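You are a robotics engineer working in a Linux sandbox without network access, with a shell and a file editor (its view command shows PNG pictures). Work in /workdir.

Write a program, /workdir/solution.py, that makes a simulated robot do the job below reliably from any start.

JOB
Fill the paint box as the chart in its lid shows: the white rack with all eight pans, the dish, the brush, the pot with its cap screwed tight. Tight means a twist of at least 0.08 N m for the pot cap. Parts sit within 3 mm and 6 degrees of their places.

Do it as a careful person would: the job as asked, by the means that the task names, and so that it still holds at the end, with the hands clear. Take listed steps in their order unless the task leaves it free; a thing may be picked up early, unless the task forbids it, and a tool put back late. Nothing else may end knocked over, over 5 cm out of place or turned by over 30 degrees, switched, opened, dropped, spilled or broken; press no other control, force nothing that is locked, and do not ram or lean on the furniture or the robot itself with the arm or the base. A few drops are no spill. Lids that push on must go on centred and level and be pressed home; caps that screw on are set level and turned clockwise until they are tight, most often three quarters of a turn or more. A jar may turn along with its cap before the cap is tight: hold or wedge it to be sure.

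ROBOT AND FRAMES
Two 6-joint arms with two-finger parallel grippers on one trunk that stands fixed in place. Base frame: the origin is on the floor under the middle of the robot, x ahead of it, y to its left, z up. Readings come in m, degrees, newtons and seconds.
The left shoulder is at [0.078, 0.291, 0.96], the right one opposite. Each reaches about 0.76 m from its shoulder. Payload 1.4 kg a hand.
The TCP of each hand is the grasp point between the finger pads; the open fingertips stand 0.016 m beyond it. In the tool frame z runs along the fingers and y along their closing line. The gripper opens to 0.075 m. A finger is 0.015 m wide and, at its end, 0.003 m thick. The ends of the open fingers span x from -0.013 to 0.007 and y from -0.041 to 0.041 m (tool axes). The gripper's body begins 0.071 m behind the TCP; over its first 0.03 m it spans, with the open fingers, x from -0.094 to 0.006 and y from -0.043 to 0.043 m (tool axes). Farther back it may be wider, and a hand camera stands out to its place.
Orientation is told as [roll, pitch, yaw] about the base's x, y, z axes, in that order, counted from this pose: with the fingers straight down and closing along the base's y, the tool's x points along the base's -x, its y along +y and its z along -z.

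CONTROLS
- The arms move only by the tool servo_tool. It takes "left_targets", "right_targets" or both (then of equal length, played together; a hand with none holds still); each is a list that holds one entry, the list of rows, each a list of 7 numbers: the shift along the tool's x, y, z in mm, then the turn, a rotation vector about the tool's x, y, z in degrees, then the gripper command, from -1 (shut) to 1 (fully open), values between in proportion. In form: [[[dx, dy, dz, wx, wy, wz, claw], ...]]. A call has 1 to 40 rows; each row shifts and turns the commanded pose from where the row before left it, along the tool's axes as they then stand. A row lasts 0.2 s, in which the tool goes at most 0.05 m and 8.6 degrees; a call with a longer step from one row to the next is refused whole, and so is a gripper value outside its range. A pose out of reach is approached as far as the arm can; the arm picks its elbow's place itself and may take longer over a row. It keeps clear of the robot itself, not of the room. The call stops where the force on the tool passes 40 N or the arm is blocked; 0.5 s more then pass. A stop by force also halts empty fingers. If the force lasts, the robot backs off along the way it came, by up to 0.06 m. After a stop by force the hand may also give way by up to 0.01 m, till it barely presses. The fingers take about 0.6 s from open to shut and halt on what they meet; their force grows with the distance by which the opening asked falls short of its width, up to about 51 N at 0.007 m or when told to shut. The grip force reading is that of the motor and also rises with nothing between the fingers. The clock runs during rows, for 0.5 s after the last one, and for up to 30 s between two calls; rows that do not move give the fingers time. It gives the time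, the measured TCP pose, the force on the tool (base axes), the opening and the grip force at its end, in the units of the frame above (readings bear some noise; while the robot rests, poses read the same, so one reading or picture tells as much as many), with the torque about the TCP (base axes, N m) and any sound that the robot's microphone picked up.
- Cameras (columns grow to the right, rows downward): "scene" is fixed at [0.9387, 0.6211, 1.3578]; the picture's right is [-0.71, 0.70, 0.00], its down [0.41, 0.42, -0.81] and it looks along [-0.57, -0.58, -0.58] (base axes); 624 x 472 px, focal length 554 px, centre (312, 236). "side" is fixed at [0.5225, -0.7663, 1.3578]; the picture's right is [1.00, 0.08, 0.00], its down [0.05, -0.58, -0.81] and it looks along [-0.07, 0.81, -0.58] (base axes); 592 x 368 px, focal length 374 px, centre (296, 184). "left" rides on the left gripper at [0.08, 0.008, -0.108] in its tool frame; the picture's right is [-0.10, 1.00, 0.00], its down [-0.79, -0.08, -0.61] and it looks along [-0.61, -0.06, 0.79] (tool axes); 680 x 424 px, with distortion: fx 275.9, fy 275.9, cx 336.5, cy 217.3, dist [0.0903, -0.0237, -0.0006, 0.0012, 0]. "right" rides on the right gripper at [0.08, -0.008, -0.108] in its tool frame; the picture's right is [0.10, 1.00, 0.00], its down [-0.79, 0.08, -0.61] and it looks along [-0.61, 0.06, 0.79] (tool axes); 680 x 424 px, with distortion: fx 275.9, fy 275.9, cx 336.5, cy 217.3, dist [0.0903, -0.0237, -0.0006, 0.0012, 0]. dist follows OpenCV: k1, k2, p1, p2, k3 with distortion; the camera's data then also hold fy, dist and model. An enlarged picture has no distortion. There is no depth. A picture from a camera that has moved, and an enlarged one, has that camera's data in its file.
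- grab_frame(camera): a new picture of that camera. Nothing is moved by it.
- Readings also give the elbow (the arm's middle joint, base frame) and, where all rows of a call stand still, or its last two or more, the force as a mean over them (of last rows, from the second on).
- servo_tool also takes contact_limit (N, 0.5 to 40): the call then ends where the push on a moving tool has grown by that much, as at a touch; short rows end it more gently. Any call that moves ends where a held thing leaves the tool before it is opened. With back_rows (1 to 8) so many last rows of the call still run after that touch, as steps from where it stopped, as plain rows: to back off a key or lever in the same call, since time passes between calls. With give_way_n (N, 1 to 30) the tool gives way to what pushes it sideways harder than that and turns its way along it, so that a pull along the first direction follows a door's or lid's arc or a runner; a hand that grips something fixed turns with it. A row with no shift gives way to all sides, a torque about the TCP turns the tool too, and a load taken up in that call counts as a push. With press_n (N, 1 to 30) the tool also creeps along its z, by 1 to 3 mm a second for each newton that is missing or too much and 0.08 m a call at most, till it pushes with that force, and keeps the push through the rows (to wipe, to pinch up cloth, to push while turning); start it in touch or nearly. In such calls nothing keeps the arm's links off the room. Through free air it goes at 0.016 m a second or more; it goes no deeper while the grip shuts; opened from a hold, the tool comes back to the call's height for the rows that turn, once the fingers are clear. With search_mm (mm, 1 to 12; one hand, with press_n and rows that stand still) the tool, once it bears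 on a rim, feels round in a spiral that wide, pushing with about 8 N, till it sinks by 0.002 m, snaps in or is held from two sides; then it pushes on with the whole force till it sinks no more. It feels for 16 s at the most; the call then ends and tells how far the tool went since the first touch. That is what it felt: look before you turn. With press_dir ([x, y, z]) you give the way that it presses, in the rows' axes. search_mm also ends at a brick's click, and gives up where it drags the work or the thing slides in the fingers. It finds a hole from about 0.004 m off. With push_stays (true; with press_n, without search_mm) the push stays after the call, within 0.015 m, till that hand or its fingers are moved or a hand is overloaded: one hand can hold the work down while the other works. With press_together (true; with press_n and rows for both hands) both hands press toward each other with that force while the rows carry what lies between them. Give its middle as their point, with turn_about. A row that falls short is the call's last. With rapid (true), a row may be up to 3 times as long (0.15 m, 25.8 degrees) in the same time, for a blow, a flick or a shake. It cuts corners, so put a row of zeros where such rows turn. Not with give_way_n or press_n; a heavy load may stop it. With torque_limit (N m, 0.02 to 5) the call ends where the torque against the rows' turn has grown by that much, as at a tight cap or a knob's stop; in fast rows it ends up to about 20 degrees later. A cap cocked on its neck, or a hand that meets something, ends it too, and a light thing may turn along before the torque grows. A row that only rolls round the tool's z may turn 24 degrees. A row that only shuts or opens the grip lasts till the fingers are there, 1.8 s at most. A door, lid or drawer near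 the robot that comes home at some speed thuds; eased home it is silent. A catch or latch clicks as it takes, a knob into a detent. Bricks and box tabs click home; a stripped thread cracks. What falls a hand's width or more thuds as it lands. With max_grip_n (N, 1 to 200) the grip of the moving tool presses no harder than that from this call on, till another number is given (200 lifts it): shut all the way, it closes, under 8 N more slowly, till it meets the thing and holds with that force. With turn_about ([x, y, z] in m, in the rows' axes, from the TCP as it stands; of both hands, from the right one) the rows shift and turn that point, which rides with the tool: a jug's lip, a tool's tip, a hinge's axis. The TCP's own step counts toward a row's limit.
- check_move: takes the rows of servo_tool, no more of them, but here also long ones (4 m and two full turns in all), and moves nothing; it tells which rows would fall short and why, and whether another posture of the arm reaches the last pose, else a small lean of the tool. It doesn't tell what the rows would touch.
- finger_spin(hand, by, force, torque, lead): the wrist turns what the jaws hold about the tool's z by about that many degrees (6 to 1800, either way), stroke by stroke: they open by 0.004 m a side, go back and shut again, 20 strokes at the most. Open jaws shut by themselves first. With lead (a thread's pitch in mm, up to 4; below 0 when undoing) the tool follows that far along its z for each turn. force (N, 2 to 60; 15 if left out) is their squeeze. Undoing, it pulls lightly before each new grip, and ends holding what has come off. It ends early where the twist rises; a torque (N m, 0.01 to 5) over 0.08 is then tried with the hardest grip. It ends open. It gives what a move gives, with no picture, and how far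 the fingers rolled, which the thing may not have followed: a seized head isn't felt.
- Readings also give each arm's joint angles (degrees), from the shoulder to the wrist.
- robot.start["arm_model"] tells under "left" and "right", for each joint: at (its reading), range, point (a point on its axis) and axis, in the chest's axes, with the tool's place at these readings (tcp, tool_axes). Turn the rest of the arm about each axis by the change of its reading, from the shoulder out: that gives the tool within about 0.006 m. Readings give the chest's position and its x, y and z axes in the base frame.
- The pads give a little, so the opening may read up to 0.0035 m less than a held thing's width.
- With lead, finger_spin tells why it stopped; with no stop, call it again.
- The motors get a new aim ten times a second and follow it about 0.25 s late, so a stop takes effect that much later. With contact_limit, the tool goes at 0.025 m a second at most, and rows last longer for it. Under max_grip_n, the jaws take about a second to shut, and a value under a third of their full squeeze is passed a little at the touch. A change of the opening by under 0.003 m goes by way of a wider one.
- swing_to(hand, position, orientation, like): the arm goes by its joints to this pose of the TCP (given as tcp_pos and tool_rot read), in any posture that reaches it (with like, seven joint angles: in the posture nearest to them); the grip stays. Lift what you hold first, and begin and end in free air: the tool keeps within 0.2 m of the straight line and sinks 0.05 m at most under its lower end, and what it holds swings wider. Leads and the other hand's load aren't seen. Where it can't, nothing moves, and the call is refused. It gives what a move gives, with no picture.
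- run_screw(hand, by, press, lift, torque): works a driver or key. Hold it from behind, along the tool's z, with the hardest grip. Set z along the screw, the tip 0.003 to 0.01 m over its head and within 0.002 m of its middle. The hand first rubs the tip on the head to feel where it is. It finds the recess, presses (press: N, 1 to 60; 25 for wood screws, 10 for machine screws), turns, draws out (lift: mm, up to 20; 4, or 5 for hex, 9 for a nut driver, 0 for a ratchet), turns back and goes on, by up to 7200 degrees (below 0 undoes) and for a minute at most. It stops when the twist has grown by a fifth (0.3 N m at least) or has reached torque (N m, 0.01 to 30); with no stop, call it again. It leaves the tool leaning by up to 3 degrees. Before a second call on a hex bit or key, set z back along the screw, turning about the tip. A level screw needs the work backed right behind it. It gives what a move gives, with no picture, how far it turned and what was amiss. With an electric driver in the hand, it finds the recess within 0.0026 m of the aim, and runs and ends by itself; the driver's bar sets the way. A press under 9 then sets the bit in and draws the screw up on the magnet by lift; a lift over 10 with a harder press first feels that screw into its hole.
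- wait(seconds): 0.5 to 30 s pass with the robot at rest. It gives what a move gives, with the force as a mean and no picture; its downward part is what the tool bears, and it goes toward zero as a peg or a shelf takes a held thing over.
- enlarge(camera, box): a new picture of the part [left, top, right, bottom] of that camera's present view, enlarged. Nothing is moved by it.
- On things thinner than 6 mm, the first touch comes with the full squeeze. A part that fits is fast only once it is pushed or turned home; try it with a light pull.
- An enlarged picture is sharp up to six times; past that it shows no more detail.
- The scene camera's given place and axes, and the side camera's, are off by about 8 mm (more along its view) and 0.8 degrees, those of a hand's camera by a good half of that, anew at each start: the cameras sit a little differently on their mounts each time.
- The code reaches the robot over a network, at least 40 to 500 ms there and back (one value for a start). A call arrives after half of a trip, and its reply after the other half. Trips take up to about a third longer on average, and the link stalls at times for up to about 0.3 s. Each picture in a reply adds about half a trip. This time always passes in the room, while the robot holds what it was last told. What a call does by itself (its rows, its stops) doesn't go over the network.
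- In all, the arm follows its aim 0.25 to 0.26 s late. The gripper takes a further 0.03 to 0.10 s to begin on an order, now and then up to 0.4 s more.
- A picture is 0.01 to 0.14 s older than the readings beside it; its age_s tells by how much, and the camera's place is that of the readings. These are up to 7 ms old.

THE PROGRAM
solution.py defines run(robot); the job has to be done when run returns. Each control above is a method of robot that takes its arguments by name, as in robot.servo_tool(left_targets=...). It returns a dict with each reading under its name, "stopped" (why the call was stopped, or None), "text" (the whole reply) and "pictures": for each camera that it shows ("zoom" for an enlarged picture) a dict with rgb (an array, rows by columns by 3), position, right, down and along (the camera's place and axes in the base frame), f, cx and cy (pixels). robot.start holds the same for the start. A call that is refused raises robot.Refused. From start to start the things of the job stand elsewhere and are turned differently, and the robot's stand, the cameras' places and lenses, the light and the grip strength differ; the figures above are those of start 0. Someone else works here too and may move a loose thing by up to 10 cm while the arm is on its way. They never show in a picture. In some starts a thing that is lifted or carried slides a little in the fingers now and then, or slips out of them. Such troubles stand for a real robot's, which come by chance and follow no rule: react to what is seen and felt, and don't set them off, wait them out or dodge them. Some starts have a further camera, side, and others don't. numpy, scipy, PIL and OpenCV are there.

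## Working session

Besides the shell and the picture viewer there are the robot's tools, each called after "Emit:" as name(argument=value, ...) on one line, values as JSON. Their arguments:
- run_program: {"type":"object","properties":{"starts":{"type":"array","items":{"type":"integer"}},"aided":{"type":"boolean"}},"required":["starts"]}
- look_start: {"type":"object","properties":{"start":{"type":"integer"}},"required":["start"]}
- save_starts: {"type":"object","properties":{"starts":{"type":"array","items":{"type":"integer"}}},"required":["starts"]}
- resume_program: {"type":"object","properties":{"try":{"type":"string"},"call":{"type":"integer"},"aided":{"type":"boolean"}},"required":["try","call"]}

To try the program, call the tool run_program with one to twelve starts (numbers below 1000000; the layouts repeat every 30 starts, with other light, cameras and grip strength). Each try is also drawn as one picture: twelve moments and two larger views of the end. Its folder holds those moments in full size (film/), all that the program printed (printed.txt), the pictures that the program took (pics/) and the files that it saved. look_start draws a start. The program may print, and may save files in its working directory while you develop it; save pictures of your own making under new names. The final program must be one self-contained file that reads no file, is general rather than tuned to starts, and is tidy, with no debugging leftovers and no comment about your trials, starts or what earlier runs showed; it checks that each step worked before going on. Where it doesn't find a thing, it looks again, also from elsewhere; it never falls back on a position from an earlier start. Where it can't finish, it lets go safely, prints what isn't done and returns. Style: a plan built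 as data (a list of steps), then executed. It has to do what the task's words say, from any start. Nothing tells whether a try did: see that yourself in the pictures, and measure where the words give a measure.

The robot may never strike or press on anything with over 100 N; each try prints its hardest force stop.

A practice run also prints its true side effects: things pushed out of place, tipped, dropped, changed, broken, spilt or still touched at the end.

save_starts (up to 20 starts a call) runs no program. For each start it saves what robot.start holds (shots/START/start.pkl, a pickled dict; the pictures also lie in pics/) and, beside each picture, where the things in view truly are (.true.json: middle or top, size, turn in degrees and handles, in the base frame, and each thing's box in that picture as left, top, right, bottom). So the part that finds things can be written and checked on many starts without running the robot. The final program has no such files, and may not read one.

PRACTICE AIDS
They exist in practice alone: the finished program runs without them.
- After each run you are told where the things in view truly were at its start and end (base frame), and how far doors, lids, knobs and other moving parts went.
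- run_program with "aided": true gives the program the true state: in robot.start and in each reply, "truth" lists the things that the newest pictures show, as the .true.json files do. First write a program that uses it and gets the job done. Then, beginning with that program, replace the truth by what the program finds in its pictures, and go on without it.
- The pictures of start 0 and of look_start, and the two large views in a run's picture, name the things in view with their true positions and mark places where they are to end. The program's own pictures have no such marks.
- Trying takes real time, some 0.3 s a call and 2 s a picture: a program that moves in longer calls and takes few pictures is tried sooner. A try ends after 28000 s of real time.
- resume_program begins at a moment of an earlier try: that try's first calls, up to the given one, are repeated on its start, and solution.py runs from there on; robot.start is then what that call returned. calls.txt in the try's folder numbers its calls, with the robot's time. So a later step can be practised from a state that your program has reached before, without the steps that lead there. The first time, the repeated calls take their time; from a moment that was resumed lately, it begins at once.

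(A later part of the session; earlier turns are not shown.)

View /workdir/runs/042_start321/film.png

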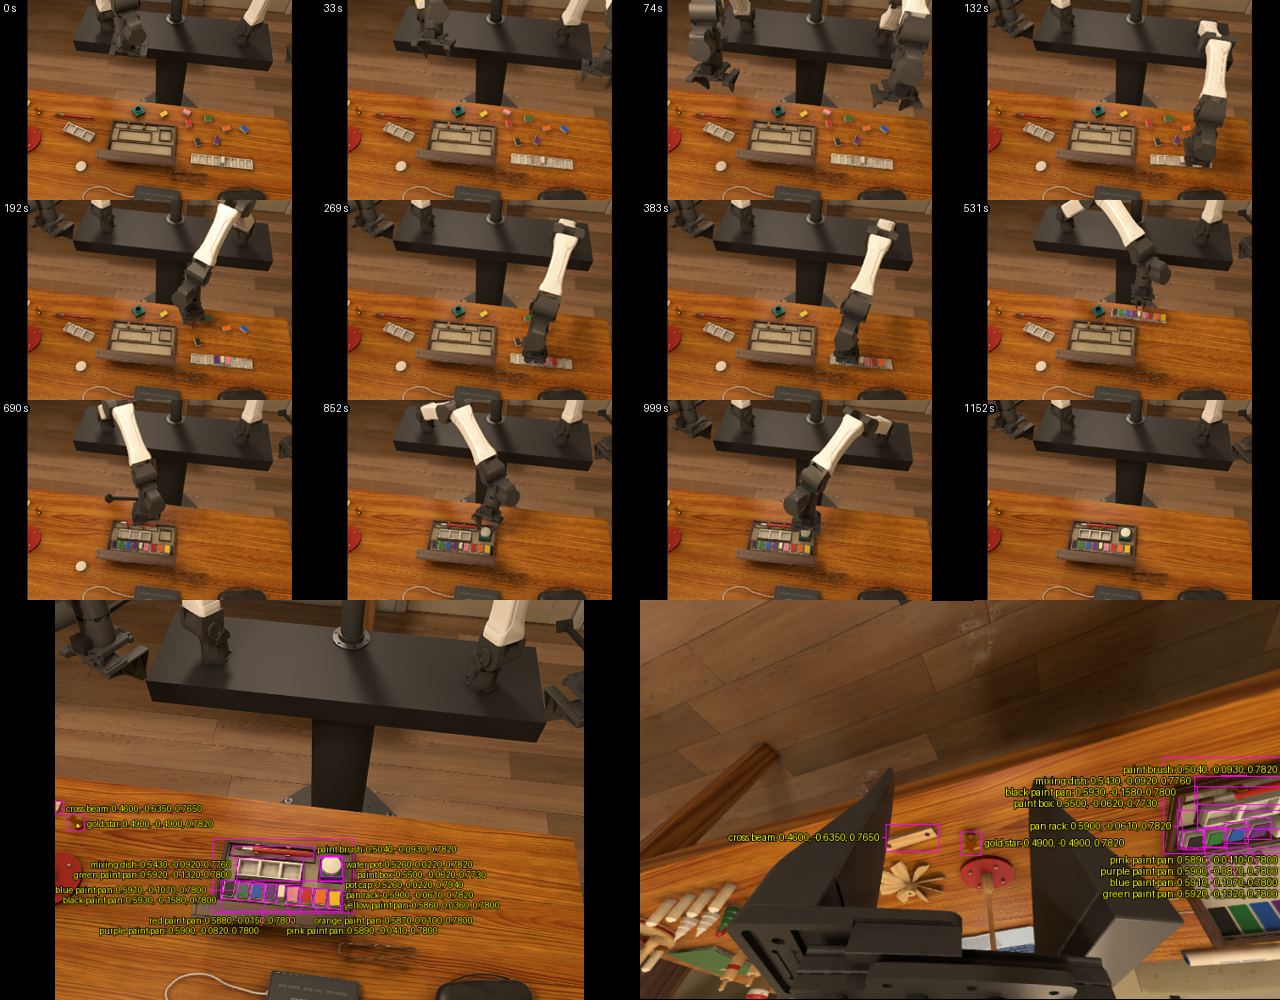

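View /workdir/runs/042_start325/film.png

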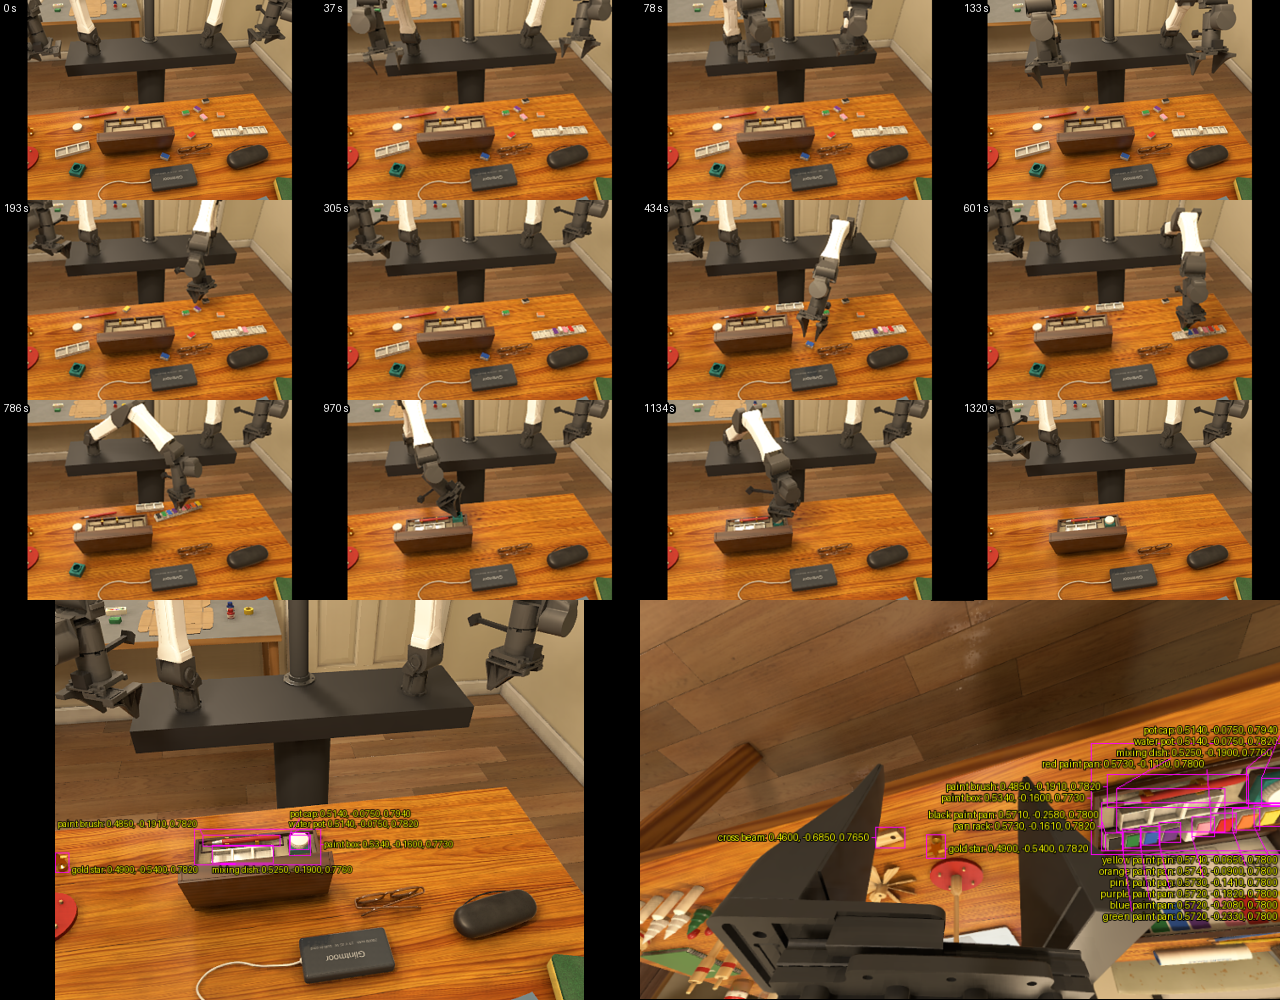

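Emit:
run_program(starts=[330,331,332,333,334,335,336,337,338,339])

```text
start 330: the program ran to its end; ended at 985 s after 554 calls; force stops 0; side effects: none; picture: runs/043_start330/film.png
truly, at the start (base frame, m): paint box middle [0.552, -0.029, 0.773], turned -86.0 degrees; pan rack middle [0.579, 0.307, 0.774], turned 87.0 degrees; yellow paint pan middle [0.497, 0.373, 0.768], turned 154.0 degrees; orange paint pan middle [0.437, -0.002, 0.768], turned -87.0 degrees; red paint pan middle [0.471, 0.133, 0.768], turned 168.0 degrees; pink paint pan middle [0.432, -0.1, 0.768], turned -112.0 degrees; purple paint pan middle [0.418, 0.371, 0.768], turned -148.0 degrees; blue paint pan middle [0.497, 0.262, 0.768], turned 74.0 degrees; green paint pan middle [0.415, 0.077, 0.768], turned -135.0 degrees; black paint pan middle [0.403, 0.201, 0.768], turned -32.0 degrees; mixing dish middle [0.562, -0.261, 0.768], turned -154.0 degrees; water pot middle [0.709, -0.157, 0.774], turned 75.0 degrees; paint brush middle [0.418, -0.283, 0.766], turned -97.0 degrees; pot cap middle [0.494, -0.367, 0.766], turned -114.0 degrees; paint box lid middle [0.664, -0.02, 0.836], turned to 110.0 degrees (shut 0.0, open 110.0); folded glasses middle [0.678, 0.17, 0.781], turned -86.0 degrees
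truly, at the end (base frame, m): paint box middle [0.552, -0.029, 0.773], turned -86.0 degrees; pan rack middle [0.591, -0.026, 0.782], turned 94.0 degrees; yellow paint pan middle [0.584, 0.071, 0.78], turned 94.0 degrees; orange paint pan middle [0.586, 0.046, 0.78], turned -86.0 degrees; red paint pan middle [0.588, 0.02, 0.78], turned -86.0 degrees; pink paint pan middle [0.59, -0.005, 0.78], turned -86.0 degrees; purple paint pan middle [0.593, -0.046, 0.78], turned -86.0 degrees; blue paint pan middle [0.595, -0.071, 0.78], turned 94.0 degrees; green paint pan middle [0.597, -0.097, 0.78], turned -86.0 degrees; black paint pan middle [0.598, -0.122, 0.78], turned -86.0 degrees; mixing dish middle [0.547, -0.06, 0.776], turned -86.0 degrees; water pot middle [0.525, 0.054, 0.782], turned 94.0 degrees; paint brush middle [0.507, -0.063, 0.782], turned -86.0 degrees; pot cap middle [0.525, 0.054, 0.794], turned -35.0 degrees; gold star middle [0.49, -0.44, 0.782], turned -91.0 degrees; cross beam middle [0.46, -0.585, 0.765], turned -86.0 degrees
truly, parts that move: paint box lid turns from 0 (shut) to 110 (open) degrees: 110 at the start, 110 to 110 on the way, 110 at the end
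The box is filled and the cap is tight.

start 331: the program ran to its end; ended at 1266 s after 620 calls; force stops 0; side effects: none; picture: runs/043_start331/film.png
truly, at the start (base frame, m): paint box middle [0.595, -0.08, 0.773], turned -90.0 degrees; pan rack middle [0.636, 0.203, 0.774], turned -90.0 degrees; yellow paint pan middle [0.567, 0.309, 0.768], turned -144.0 degrees; orange paint pan middle [0.516, 0.126, 0.768], turned -23.0 degrees; red paint pan middle [0.554, 0.26, 0.768], turned -115.0 degrees; pink paint pan middle [0.475, 0.04, 0.768], turned -119.0 degrees; purple paint pan middle [0.468, 0.092, 0.768], turned 75.0 degrees; blue paint pan middle [0.487, 0.257, 0.768], turned 6.0 degrees; green paint pan middle [0.574, 0.192, 0.768], turned -50.0 degrees; black paint pan middle [0.464, -0.025, 0.768], turned -85.0 degrees; mixing dish middle [0.645, -0.356, 0.768], turned -102.0 degrees; water pot middle [0.783, -0.251, 0.774], turned -87.0 degrees; paint brush middle [0.51, -0.32, 0.766], turned -93.0 degrees; pot cap middle [0.585, -0.25, 0.766], turned 76.0 degrees; gold star middle [0.54, -0.49, 0.782], turned -91.0 degrees; cross beam middle [0.51, -0.635, 0.765], turned -86.0 degrees
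truly, at the end (base frame, m): paint box middle [0.59, -0.07, 0.773], turned -90.0 degrees; pan rack middle [0.63, -0.069, 0.782], turned -90.0 degrees; yellow paint pan middle [0.629, 0.028, 0.78], turned -90.0 degrees; orange paint pan middle [0.629, 0.003, 0.78], turned -90.0 degrees; red paint pan middle [0.63, -0.023, 0.78], turned -90.0 degrees; pink paint pan middle [0.63, -0.048, 0.78], turned -90.0 degrees; purple paint pan middle [0.63, -0.089, 0.78], turned 90.0 degrees; blue paint pan middle [0.63, -0.115, 0.78], turned 90.0 degrees; green paint pan middle [0.63, -0.14, 0.78], turned -90.0 degrees; black paint pan middle [0.63, -0.166, 0.78], turned -90.0 degrees; mixing dish middle [0.582, -0.099, 0.776], turned -90.0 degrees; water pot middle [0.569, 0.016, 0.782], turned -90.0 degrees; paint brush middle [0.542, -0.1, 0.782], turned -90.0 degrees; pot cap middle [0.569, 0.016, 0.794], turned 166.0 degrees; gold star middle [0.54, -0.49, 0.782], turned -91.0 degrees; cross beam middle [0.51, -0.635, 0.765], turned -86.0 degrees
truly, parts that move: paint box lid turns from 0 (shut) to 110 (open) degrees: 110 at the start, 110 to 110 on the way, 110 at the end
The box is filled and the cap is tight.

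start 332: the program ran to its end; ended at 1015 s after 509 calls; force stops 0; side effects: none; picture: runs/043_start332/film.png
truly, at the start (base frame, m): paint box middle [0.441, -0.133, 0.773], turned -87.0 degrees; pan rack middle [0.506, 0.195, 0.774], turned -93.0 degrees; yellow paint pan middle [0.305, 0.052, 0.768], turned 84.0 degrees; orange paint pan middle [0.468, 0.048, 0.768], turned 37.0 degrees; red paint pan middle [0.403, 0.181, 0.768], turned 14.0 degrees; pink paint pan middle [0.311, -0.082, 0.768], turned -121.0 degrees; purple paint pan middle [0.397, 0.041, 0.768], turned -71.0 degrees; blue paint pan middle [0.348, 0.236, 0.768], turned -56.0 degrees; green paint pan middle [0.363, 0.109, 0.768], turned 168.0 degrees; black paint pan middle [0.419, 0.088, 0.768], turned 127.0 degrees; mixing dish middle [0.62, -0.341, 0.768], turned -60.0 degrees; water pot middle [0.473, -0.363, 0.774], turned 79.0 degrees; paint brush middle [0.382, -0.4, 0.766], turned -94.0 degrees; pot cap middle [0.471, -0.44, 0.766], turned -14.0 degrees; paint box lid middle [0.553, -0.128, 0.836], turned to 110.0 degrees (shut 0.0, open 110.0); gold star middle [0.39, -0.54, 0.782], turned -91.0 degrees
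truly, at the end (base frame, m): paint box middle [0.441, -0.133, 0.773], turned -87.0 degrees; pan rack middle [0.48, -0.131, 0.782], turned -87.0 degrees; yellow paint pan middle [0.476, -0.034, 0.78], turned 93.0 degrees; orange paint pan middle [0.477, -0.06, 0.78], turned -87.0 degrees; red paint pan middle [0.478, -0.085, 0.78], turned 93.0 degrees; pink paint pan middle [0.479, -0.111, 0.78], turned -87.0 degrees; purple paint pan middle [0.481, -0.152, 0.78], turned -87.0 degrees; blue paint pan middle [0.482, -0.177, 0.78], turned -87.0 degrees; green paint pan middle [0.484, -0.203, 0.78], turned 93.0 degrees; black paint pan middle [0.485, -0.228, 0.78], turned 93.0 degrees; mixing dish middle [0.435, -0.163, 0.776], turned -87.0 degrees; water pot middle [0.416, -0.049, 0.782], turned 92.0 degrees; paint brush middle [0.395, -0.165, 0.782], turned -87.0 degrees; pot cap middle [0.416, -0.049, 0.794], turned 63.0 degrees; gold star middle [0.39, -0.54, 0.782], turned -91.0 degrees; cross beam middle [0.36, -0.685, 0.765], turned -86.0 degrees
truly, parts that move: paint box lid turns from 0 (shut) to 110 (open) degrees: 110 at the start, 110 to 110 on the way, 110 at the end
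The box is filled and the cap is tight.

start 333: the program ran to its end; ended at 927 s after 531 calls; force stops 0; side effects: none; picture: runs/043_start333/film.png
truly, at the start (base frame, m): paint box middle [0.551, -0.056, 0.773], turned -89.0 degrees; pan rack middle [0.59, 0.209, 0.774], turned -93.0 degrees; yellow paint pan middle [0.472, 0.221, 0.768], turned -59.0 degrees; orange paint pan middle [0.432, 0.108, 0.768], turned -85.0 degrees; red paint pan middle [0.432, 0.308, 0.768], turned 147.0 degrees; pink paint pan middle [0.415, 0.04, 0.768], turned 156.0 degrees; purple paint pan middle [0.497, 0.178, 0.768], turned -80.0 degrees; blue paint pan middle [0.497, 0.268, 0.768], turned 62.0 degrees; green paint pan middle [0.516, 0.127, 0.768], turned -26.0 degrees; black paint pan middle [0.453, 0.168, 0.768], turned 14.0 degrees; mixing dish middle [0.425, -0.117, 0.768], turned -80.0 degrees; water pot middle [0.627, -0.318, 0.774], turned -4.0 degrees; paint brush middle [0.454, -0.313, 0.766], turned -118.0 degrees; pot cap middle [0.691, -0.325, 0.766], turned -81.0 degrees; paint box lid middle [0.664, -0.054, 0.836], turned to 110.0 degrees (shut 0.0, open 110.0)
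truly, at the end (base frame, m): paint box middle [0.551, -0.056, 0.773], turned -89.0 degrees; pan rack middle [0.591, -0.056, 0.782], turned -89.0 degrees; yellow paint pan middle [0.589, 0.042, 0.78], turned -89.0 degrees; orange paint pan middle [0.589, 0.016, 0.78], turned -89.0 degrees; red paint pan middle [0.59, -0.009, 0.78], turned 91.0 degrees; pink paint pan middle [0.59, -0.035, 0.78], turned -89.0 degrees; purple paint pan middle [0.591, -0.076, 0.78], turned -89.0 degrees; blue paint pan middle [0.592, -0.101, 0.78], turned 91.0 degrees; green paint pan middle [0.592, -0.127, 0.78], turned -89.0 degrees; black paint pan middle [0.592, -0.152, 0.78], turned 91.0 degrees; mixing dish middle [0.544, -0.086, 0.776], turned -89.0 degrees; water pot middle [0.529, 0.028, 0.782], turned 0.0 degrees; paint brush middle [0.504, -0.087, 0.782], turned -89.0 degrees; pot cap middle [0.529, 0.028, 0.794], turned -5.0 degrees; gold star middle [0.49, -0.49, 0.782], turned -91.0 degrees; cross beam middle [0.46, -0.635, 0.765], turned -86.0 degrees
truly, parts that move: paint box lid turns from 0 (shut) to 110 (open) degrees: 110 at the start, 110 to 110 on the way, 110 at the end
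The box is filled and the cap is tight.

start 334: the program ran to its end; ended at 938 s after 517 calls; force stops 0; side effects: none; picture: runs/043_start334/film.png
truly, at the start (base frame, m): paint box middle [0.459, 0.016, 0.773], turned -90.0 degrees; pan rack middle [0.49, 0.301, 0.774], turned -89.0 degrees; yellow paint pan middle [0.371, 0.387, 0.768], turned 148.0 degrees; orange paint pan middle [0.324, 0.26, 0.768], turned 34.0 degrees; red paint pan middle [0.548, 0.419, 0.768], turned 0.0 degrees; pink paint pan middle [0.392, 0.19, 0.768], turned -62.0 degrees; purple paint pan middle [0.318, 0.369, 0.768], turned 27.0 degrees; blue paint pan middle [0.379, 0.323, 0.768], turned 21.0 degrees; green paint pan middle [0.385, 0.255, 0.768], turned -31.0 degrees; black paint pan middle [0.337, 0.087, 0.768], turned 15.0 degrees; mixing dish middle [0.463, -0.225, 0.768], turned 74.0 degrees; water pot middle [0.341, -0.003, 0.774], turned 76.0 degrees; paint brush middle [0.339, -0.191, 0.766], turned -96.0 degrees; pot cap middle [0.573, -0.218, 0.766], turned -65.0 degrees; folded glasses middle [0.578, 0.22, 0.781], turned -86.0 degrees; paint box lid middle [0.572, 0.017, 0.836], turned to 110.0 degrees (shut 0.0, open 110.0)
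truly, at the end (base frame, m): paint box middle [0.459, 0.016, 0.773], turned -90.0 degrees; pan rack middle [0.499, 0.016, 0.782], turned -89.0 degrees; yellow paint pan middle [0.498, 0.113, 0.78], turned 91.0 degrees; orange paint pan middle [0.498, 0.088, 0.78], turned 91.0 degrees; red paint pan middle [0.498, 0.062, 0.78], turned 91.0 degrees; pink paint pan middle [0.499, 0.037, 0.78], turned 91.0 degrees; purple paint pan middle [0.499, -0.004, 0.78], turned -89.0 degrees; blue paint pan middle [0.499, -0.03, 0.78], turned 91.0 degrees; green paint pan middle [0.499, -0.055, 0.78], turned -89.0 degrees; black paint pan middle [0.5, -0.081, 0.78], turned 91.0 degrees; mixing dish middle [0.451, -0.014, 0.776], turned 90.0 degrees; water pot middle [0.438, 0.1, 0.782], turned 90.0 degrees; paint brush middle [0.412, -0.016, 0.782], turned -90.0 degrees; pot cap middle [0.438, 0.1, 0.794], turned 11.0 degrees; gold star middle [0.39, -0.39, 0.782], turned -91.0 degrees; cross beam middle [0.36, -0.535, 0.765], turned -86.0 degrees
truly, parts that move: paint box lid turns from 0 (shut) to 110 (open) degrees: 110 at the start, 110 to 110 on the way, 110 at the end
The box is filled and the cap is tight.

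start 335: the program ran to its end; ended at 2843 s after 1478 calls; force stops 0; side effects: none; picture: runs/043_start335/film.png
truly, at the start (base frame, m): paint box middle [0.606, -0.106, 0.773], turned -90.0 degrees; pan rack middle [0.636, 0.227, 0.774], turned -83.0 degrees; yellow paint pan middle [0.481, 0.233, 0.768], turned -65.0 degrees; orange paint pan middle [0.493, 0.095, 0.768], turned -159.0 degrees; red paint pan middle [0.553, 0.264, 0.768], turned 176.0 degrees; pink paint pan middle [0.48, -0.088, 0.768], turned 97.0 degrees; purple paint pan middle [0.503, -0.035, 0.768], turned 108.0 degrees; blue paint pan middle [0.505, 0.314, 0.768], turned 175.0 degrees; green paint pan middle [0.448, 0.135, 0.768], turned -29.0 degrees; black paint pan middle [0.547, 0.183, 0.768], turned 150.0 degrees; mixing dish middle [0.606, -0.343, 0.768], turned -7.0 degrees; water pot middle [0.729, -0.351, 0.774], turned 73.0 degrees; paint brush middle [0.515, -0.304, 0.766], turned -89.0 degrees; pot cap middle [0.467, -0.298, 0.766], turned -79.0 degrees; gold star middle [0.54, -0.49, 0.782], turned -91.0 degrees; cross beam middle [0.51, -0.635, 0.765], turned -86.0 degrees
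truly, at the end (base frame, m): paint box middle [0.608, -0.105, 0.773], turned -91.0 degrees; pan rack middle [0.647, -0.106, 0.782], turned -91.0 degrees; yellow paint pan middle [0.648, -0.009, 0.78], turned -91.0 degrees; orange paint pan middle [0.648, -0.035, 0.78], turned -91.0 degrees; red paint pan middle [0.647, -0.06, 0.78], turned 89.0 degrees; pink paint pan middle [0.647, -0.086, 0.78], turned 89.0 degrees; purple paint pan middle [0.647, -0.127, 0.78], turned 89.0 degrees; blue paint pan middle [0.647, -0.152, 0.78], turned 89.0 degrees; green paint pan middle [0.646, -0.177, 0.78], turned -91.0 degrees; black paint pan middle [0.645, -0.203, 0.78], turned 89.0 degrees; mixing dish middle [0.599, -0.135, 0.776], turned 89.0 degrees; water pot middle [0.471, -0.03, 0.774], turned 44.0 degrees; paint brush middle [0.56, -0.135, 0.782], turned -91.0 degrees; pot cap middle [0.471, -0.03, 0.786], turned -130.0 degrees; gold star middle [0.54, -0.49, 0.782], turned -91.0 degrees; cross beam middle [0.51, -0.635, 0.765], turned -86.0 degrees
truly, parts that move: paint box lid turns from 0 (shut) to 110 (open) degrees: 110 at the start, 110 to 110 on the way, 110 at the end
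Trouble: the pink does not go in.
Trouble: the right arm was stopped: stopped in row 10 (right hand): the held thing left the tool; the commanded pose is now the measured one.
Trouble: the right arm was stopped: stopped in row 18 (right hand): the held thing left the tool; the commanded pose is now the measured one.
Trouble: the right arm was stopped: stopped in row 2 (right hand): the held thing left the tool; the commanded pose is now the measured one.
Trouble: the cap is not held.
Trouble: the right arm was stopped: stopped in row 2 (right hand): the held thing left the tool; the commanded pose is now the measured one.
Trouble: the left arm cannot reach there.
Trouble: the pot is not to be seen.
Trouble: the pot is not to be seen.
Trouble: the pot is not to be seen.
Trouble: the pot is not to be seen.
Trouble: the pot is not to be seen.
Trouble: the pot is not to be seen.
Trouble: the pot is not to be seen.
Trouble: the pot is not to be seen.
Trouble: the pot is not to be seen.
Trouble: the pot is not to be seen.
Trouble: the pot is not to be seen.
Trouble: the pot is not to be seen.
Trouble: the pot is not to be seen.
Trouble: the pot is not to be seen.
Trouble: the pot is not to be seen.
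Trouble: the pot is not to be seen.
Trouble: the pot is not to be seen.
Trouble: the pot is not to be seen.
Trouble: the pot is not to be seen.
Trouble: the pot is not to be seen.
Trouble: the pot is not to be seen.
Trouble: the pot is not to be seen.
Trouble: the pot is not to be seen.
Trouble: the pot is not to be seen.
Trouble: the pot is not to be seen.
Trouble: the pot is not to be seen.
Trouble: the pot is not to be seen.
Trouble: the pot is not to be seen.
Trouble: the pot is not to be seen.
Trouble: the pot is not to be seen.
Trouble: the pot is not to be seen.
Not done: pot, cap

start 336: the program ran to its end; ended at 924 s after 505 calls; force stops 0; side effects: none; picture: runs/043_start336/film.png
truly, at the start (base frame, m): paint box middle [0.433, -0.184, 0.773], turned -91.0 degrees; pan rack middle [0.508, 0.083, 0.774], turned -90.0 degrees; yellow paint pan middle [0.435, 0.058, 0.768], turned 40.0 degrees; orange paint pan middle [0.371, 0.003, 0.768], turned -74.0 degrees; red paint pan middle [0.439, 0.169, 0.768], turned 99.0 degrees; pink paint pan middle [0.338, 0.084, 0.768], turned -70.0 degrees; purple paint pan middle [0.307, 0.183, 0.768], turned 39.0 degrees; blue paint pan middle [0.346, 0.134, 0.768], turned 101.0 degrees; green paint pan middle [0.32, -0.16, 0.768], turned -36.0 degrees; black paint pan middle [0.389, 0.202, 0.768], turned -110.0 degrees; mixing dish middle [0.506, -0.428, 0.768], turned 59.0 degrees; water pot middle [0.634, -0.374, 0.774], turned -163.0 degrees; paint brush middle [0.317, -0.35, 0.766], turned -99.0 degrees; pot cap middle [0.397, -0.401, 0.766], turned -14.0 degrees; paint box lid middle [0.546, -0.187, 0.836], turned to 110.0 degrees (shut 0.0, open 110.0); folded glasses middle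 [0.578, 0.02, 0.781], turned -86.0 degrees
truly, at the end (base frame, m): paint box middle [0.433, -0.184, 0.773], turned -91.0 degrees; pan rack middle [0.473, -0.185, 0.782], turned -91.0 degrees; yellow paint pan middle [0.475, -0.088, 0.78], turned -91.0 degrees; orange paint pan middle [0.474, -0.114, 0.78], turned -91.0 degrees; red paint pan middle [0.474, -0.139, 0.78], turned 89.0 degrees; pink paint pan middle [0.474, -0.165, 0.78], turned -91.0 degrees; purple paint pan middle [0.473, -0.206, 0.78], turned 88.0 degrees; blue paint pan middle [0.472, -0.231, 0.78], turned 89.0 degrees; green paint pan middle [0.472, -0.257, 0.78], turned 89.0 degrees; black paint pan middle [0.471, -0.282, 0.78], turned -91.0 degrees; mixing dish middle [0.425, -0.214, 0.776], turned 89.0 degrees; water pot middle [0.414, -0.099, 0.782], turned 179.0 degrees; paint brush middle [0.385, -0.213, 0.782], turned -91.0 degrees; pot cap middle [0.414, -0.099, 0.794], turned 60.0 degrees; gold star middle [0.39, -0.59, 0.782], turned -91.0 degrees; turntable middle [0.51, -0.595, 0.858], turned -87.0 degrees
truly, parts that move: paint box lid turns from 0 (shut) to 110 (open) degrees: 110 at the start, 110 to 110 on the way, 110 at the end
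Trouble: the purple is not held.
The box is filled and the cap is tight.

start 337: the program ran to its end; ended at 1150 s after 592 calls; force stops 0; side effects: none; picture: runs/043_start337/film.png
truly, at the start (base frame, m): paint box middle [0.624, -0.055, 0.773], turned -95.0 degrees; pan rack middle [0.64, 0.25, 0.774], turned -86.0 degrees; yellow paint pan middle [0.57, 0.216, 0.768], turned 28.0 degrees; orange paint pan middle [0.499, 0.096, 0.768], turned 63.0 degrees; red paint pan middle [0.552, 0.348, 0.768], turned -2.0 degrees; pink paint pan middle [0.485, 0.033, 0.768], turned 166.0 degrees; purple paint pan middle [0.524, 0.265, 0.768], turned -26.0 degrees; blue paint pan middle [0.475, 0.207, 0.768], turned -122.0 degrees; green paint pan middle [0.698, 0.292, 0.768], turned 123.0 degrees; black paint pan middle [0.572, 0.154, 0.768], turned 164.0 degrees; mixing dish middle [0.6, -0.269, 0.768], turned 74.0 degrees; water pot middle [0.487, -0.048, 0.774], turned -161.0 degrees; paint brush middle [0.513, -0.218, 0.766], turned -89.0 degrees; pot cap middle [0.463, -0.139, 0.766], turned -11.0 degrees; gold star middle [0.54, -0.44, 0.782], turned -91.0 degrees; cross beam middle [0.51, -0.585, 0.765], turned -86.0 degrees
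truly, at the end (base frame, m): paint box middle [0.624, -0.055, 0.773], turned -95.0 degrees; pan rack middle [0.663, -0.059, 0.782], turned -95.0 degrees; yellow paint pan middle [0.672, 0.038, 0.78], turned 85.0 degrees; orange paint pan middle [0.67, 0.013, 0.78], turned 85.0 degrees; red paint pan middle [0.667, -0.013, 0.78], turned -95.0 degrees; pink paint pan middle [0.665, -0.039, 0.78], turned -95.0 degrees; purple paint pan middle [0.661, -0.079, 0.78], turned -95.0 degrees; blue paint pan middle [0.658, -0.104, 0.78], turned -96.0 degrees; green paint pan middle [0.656, -0.13, 0.78], turned 85.0 degrees; black paint pan middle [0.654, -0.155, 0.78], turned -95.0 degrees; mixing dish middle [0.613, -0.084, 0.776], turned 84.0 degrees; water pot middle [0.611, 0.032, 0.782], turned -96.0 degrees; paint brush middle [0.573, -0.079, 0.782], turned -95.0 degrees; pot cap middle [0.611, 0.032, 0.794], turned 84.0 degrees; gold star middle [0.54, -0.44, 0.782], turned -91.0 degrees; cross beam middle [0.51, -0.585, 0.765], turned -86.0 degrees
truly, parts that move: paint box lid turns from 0 (shut) to 110 (open) degrees: 110 at the start, 110 to 110 on the way, 110 at the end
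The box is filled and the cap is tight.

start 338: the program ran to its end; ended at 964 s after 541 calls; force stops 0; side effects: none; picture: runs/043_start338/film.png
truly, at the start (base frame, m): paint box middle [0.535, -0.05, 0.773], turned -82.0 degrees; pan rack middle [0.511, 0.367, 0.774], turned 90.0 degrees; yellow paint pan middle [0.392, 0.147, 0.768], turned -3.0 degrees; orange paint pan middle [0.35, 0.335, 0.768], turned 162.0 degrees; red paint pan middle [0.429, 0.267, 0.768], turned -117.0 degrees; pink paint pan middle [0.505, 0.196, 0.768], turned 105.0 degrees; purple paint pan middle [0.437, 0.186, 0.768], turned 42.0 degrees; blue paint pan middle [0.428, 0.377, 0.768], turned 79.0 degrees; green paint pan middle [0.445, 0.122, 0.768], turned 76.0 degrees; black paint pan middle [0.396, 0.018, 0.768], turned 101.0 degrees; mixing dish middle [0.668, -0.284, 0.768], turned 94.0 degrees; water pot middle [0.391, -0.058, 0.774], turned -95.0 degrees; paint brush middle [0.465, -0.292, 0.766], turned -57.0 degrees; pot cap middle [0.36, -0.334, 0.766], turned -159.0 degrees; paint box lid middle [0.647, -0.035, 0.836], turned to 110.0 degrees (shut 0.0, open 110.0); gold star middle [0.44, -0.44, 0.782], turned -91.0 degrees
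truly, at the end (base frame, m): paint box middle [0.535, -0.05, 0.773], turned -82.0 degrees; pan rack middle [0.575, -0.045, 0.782], turned 98.0 degrees; yellow paint pan middle [0.561, 0.051, 0.78], turned 98.0 degrees; orange paint pan middle [0.565, 0.026, 0.78], turned -82.0 degrees; red paint pan middle [0.568, 0.001, 0.78], turned -82.0 degrees; pink paint pan middle [0.572, -0.025, 0.78], turned -82.0 degrees; purple paint pan middle [0.578, -0.065, 0.78], turned 98.0 degrees; blue paint pan middle [0.581, -0.09, 0.78], turned 98.0 degrees; green paint pan middle [0.584, -0.116, 0.78], turned 98.0 degrees; black paint pan middle [0.588, -0.141, 0.78], turned 98.0 degrees; mixing dish middle [0.531, -0.081, 0.776], turned 98.0 degrees; water pot middle [0.503, 0.031, 0.782], turned -82.0 degrees; paint brush middle [0.492, -0.088, 0.782], turned -82.0 degrees; pot cap middle [0.503, 0.031, 0.794], turned -92.0 degrees; gold star middle [0.44, -0.44, 0.782], turned -91.0 degrees; cross beam middle [0.41, -0.585, 0.765], turned -86.0 degrees
truly, parts that move: paint box lid turns from 0 (shut) to 110 (open) degrees: 110 at the start, 110 to 110 on the way, 110 at the end
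The box is filled and the cap is tight.

start 339: the program ran to its end; ended at 1102 s after 573 calls; force stops 0; side effects: none; picture: runs/043_start339/film.png
truly, at the start (base frame, m): paint box middle [0.505, -0.133, 0.773], turned -93.0 degrees; pan rack middle [0.561, 0.149, 0.774], turned -92.0 degrees; yellow paint pan middle [0.426, 0.117, 0.768], turned -86.0 degrees; orange paint pan middle [0.382, 0.004, 0.768], turned -14.0 degrees; red paint pan middle [0.423, 0.174, 0.768], turned 48.0 degrees; pink paint pan middle [0.374, -0.05, 0.768], turned 77.0 degrees; purple paint pan middle [0.371, 0.209, 0.768], turned 45.0 degrees; blue paint pan middle [0.404, 0.069, 0.768], turned 42.0 degrees; green paint pan middle [0.455, 0.043, 0.768], turned -15.0 degrees; black paint pan middle [0.483, 0.186, 0.768], turned -63.0 degrees; mixing dish middle [0.505, -0.319, 0.768], turned 0.0 degrees; water pot middle [0.39, -0.165, 0.774], turned -79.0 degrees; paint brush middle [0.381, -0.316, 0.766], turned -97.0 degrees; pot cap middle [0.643, -0.223, 0.766], turned 100.0 degrees; paint box lid middle [0.618, -0.14, 0.836], turned to 110.0 degrees (shut 0.0, open 110.0); gold star middle [0.44, -0.54, 0.782], turned -91.0 degrees
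truly, at the end (base frame, m): paint box middle [0.501, -0.123, 0.773], turned -93.0 degrees; pan rack middle [0.54, -0.124, 0.782], turned -93.0 degrees; yellow paint pan middle [0.545, -0.027, 0.78], turned -93.0 degrees; orange paint pan middle [0.543, -0.052, 0.78], turned 87.0 degrees; red paint pan middle [0.542, -0.078, 0.78], turned 87.0 degrees; pink paint pan middle [0.541, -0.103, 0.78], turned -93.0 degrees; purple paint pan middle [0.54, -0.144, 0.78], turned 87.0 degrees; blue paint pan middle [0.538, -0.17, 0.78], turned 87.0 degrees; green paint pan middle [0.537, -0.195, 0.78], turned 87.0 degrees; black paint pan middle [0.536, -0.221, 0.78], turned -93.0 degrees; mixing dish middle [0.492, -0.152, 0.776], turned 87.0 degrees; water pot middle [0.484, -0.036, 0.782], turned -93.0 degrees; paint brush middle [0.452, -0.151, 0.782], turned -93.0 degrees; pot cap middle [0.484, -0.036, 0.794], turned 158.0 degrees; gold star middle [0.44, -0.54, 0.782], turned -91.0 degrees; cross beam middle [0.41, -0.685, 0.765], turned -86.0 degrees
truly, parts that move: paint box lid turns from 0 (shut) to 110 (open) degrees: 110 at the start, 110 to 110 on the way, 110 at the end
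The box is filled and the cap is tight.
```

```bash
cd /workdir && cmp solution.py dev/final042.py && echo same; ls runs/043_start335 runs/043_start335/film; ls runs/043_start335/pics | wc -l; wc -l runs/043_start335/calls.txt; grep -n "left the tool" runs/043_start335/calls.txt | cut -c1-260; wc -l src/*
```

```text
same
runs/043_start335:
calls.txt
film
film.png
pics
printed.txt
solution.py

runs/043_start335/film:
00_0s.png
01_82s.png
02_176s.png
03_284s.png
04_556s.png
05_851s.png
06_1173s.png
07_1607s.png
08_2066s.png
09_2373s.png
10_2615s.png
11_2843s.png
1126
1478 runs/043_start335/calls.txt
   180 src/a_frames.py
   188 src/b_shapes.py
   316 src/c_vision.py
   116 src/d_parts.py
   111 src/e_filter.py
   192 src/f_arm.py
   357 src/g_world.py
   391 src/h_planner.py
   634 src/i_job.py
  2485 total
```

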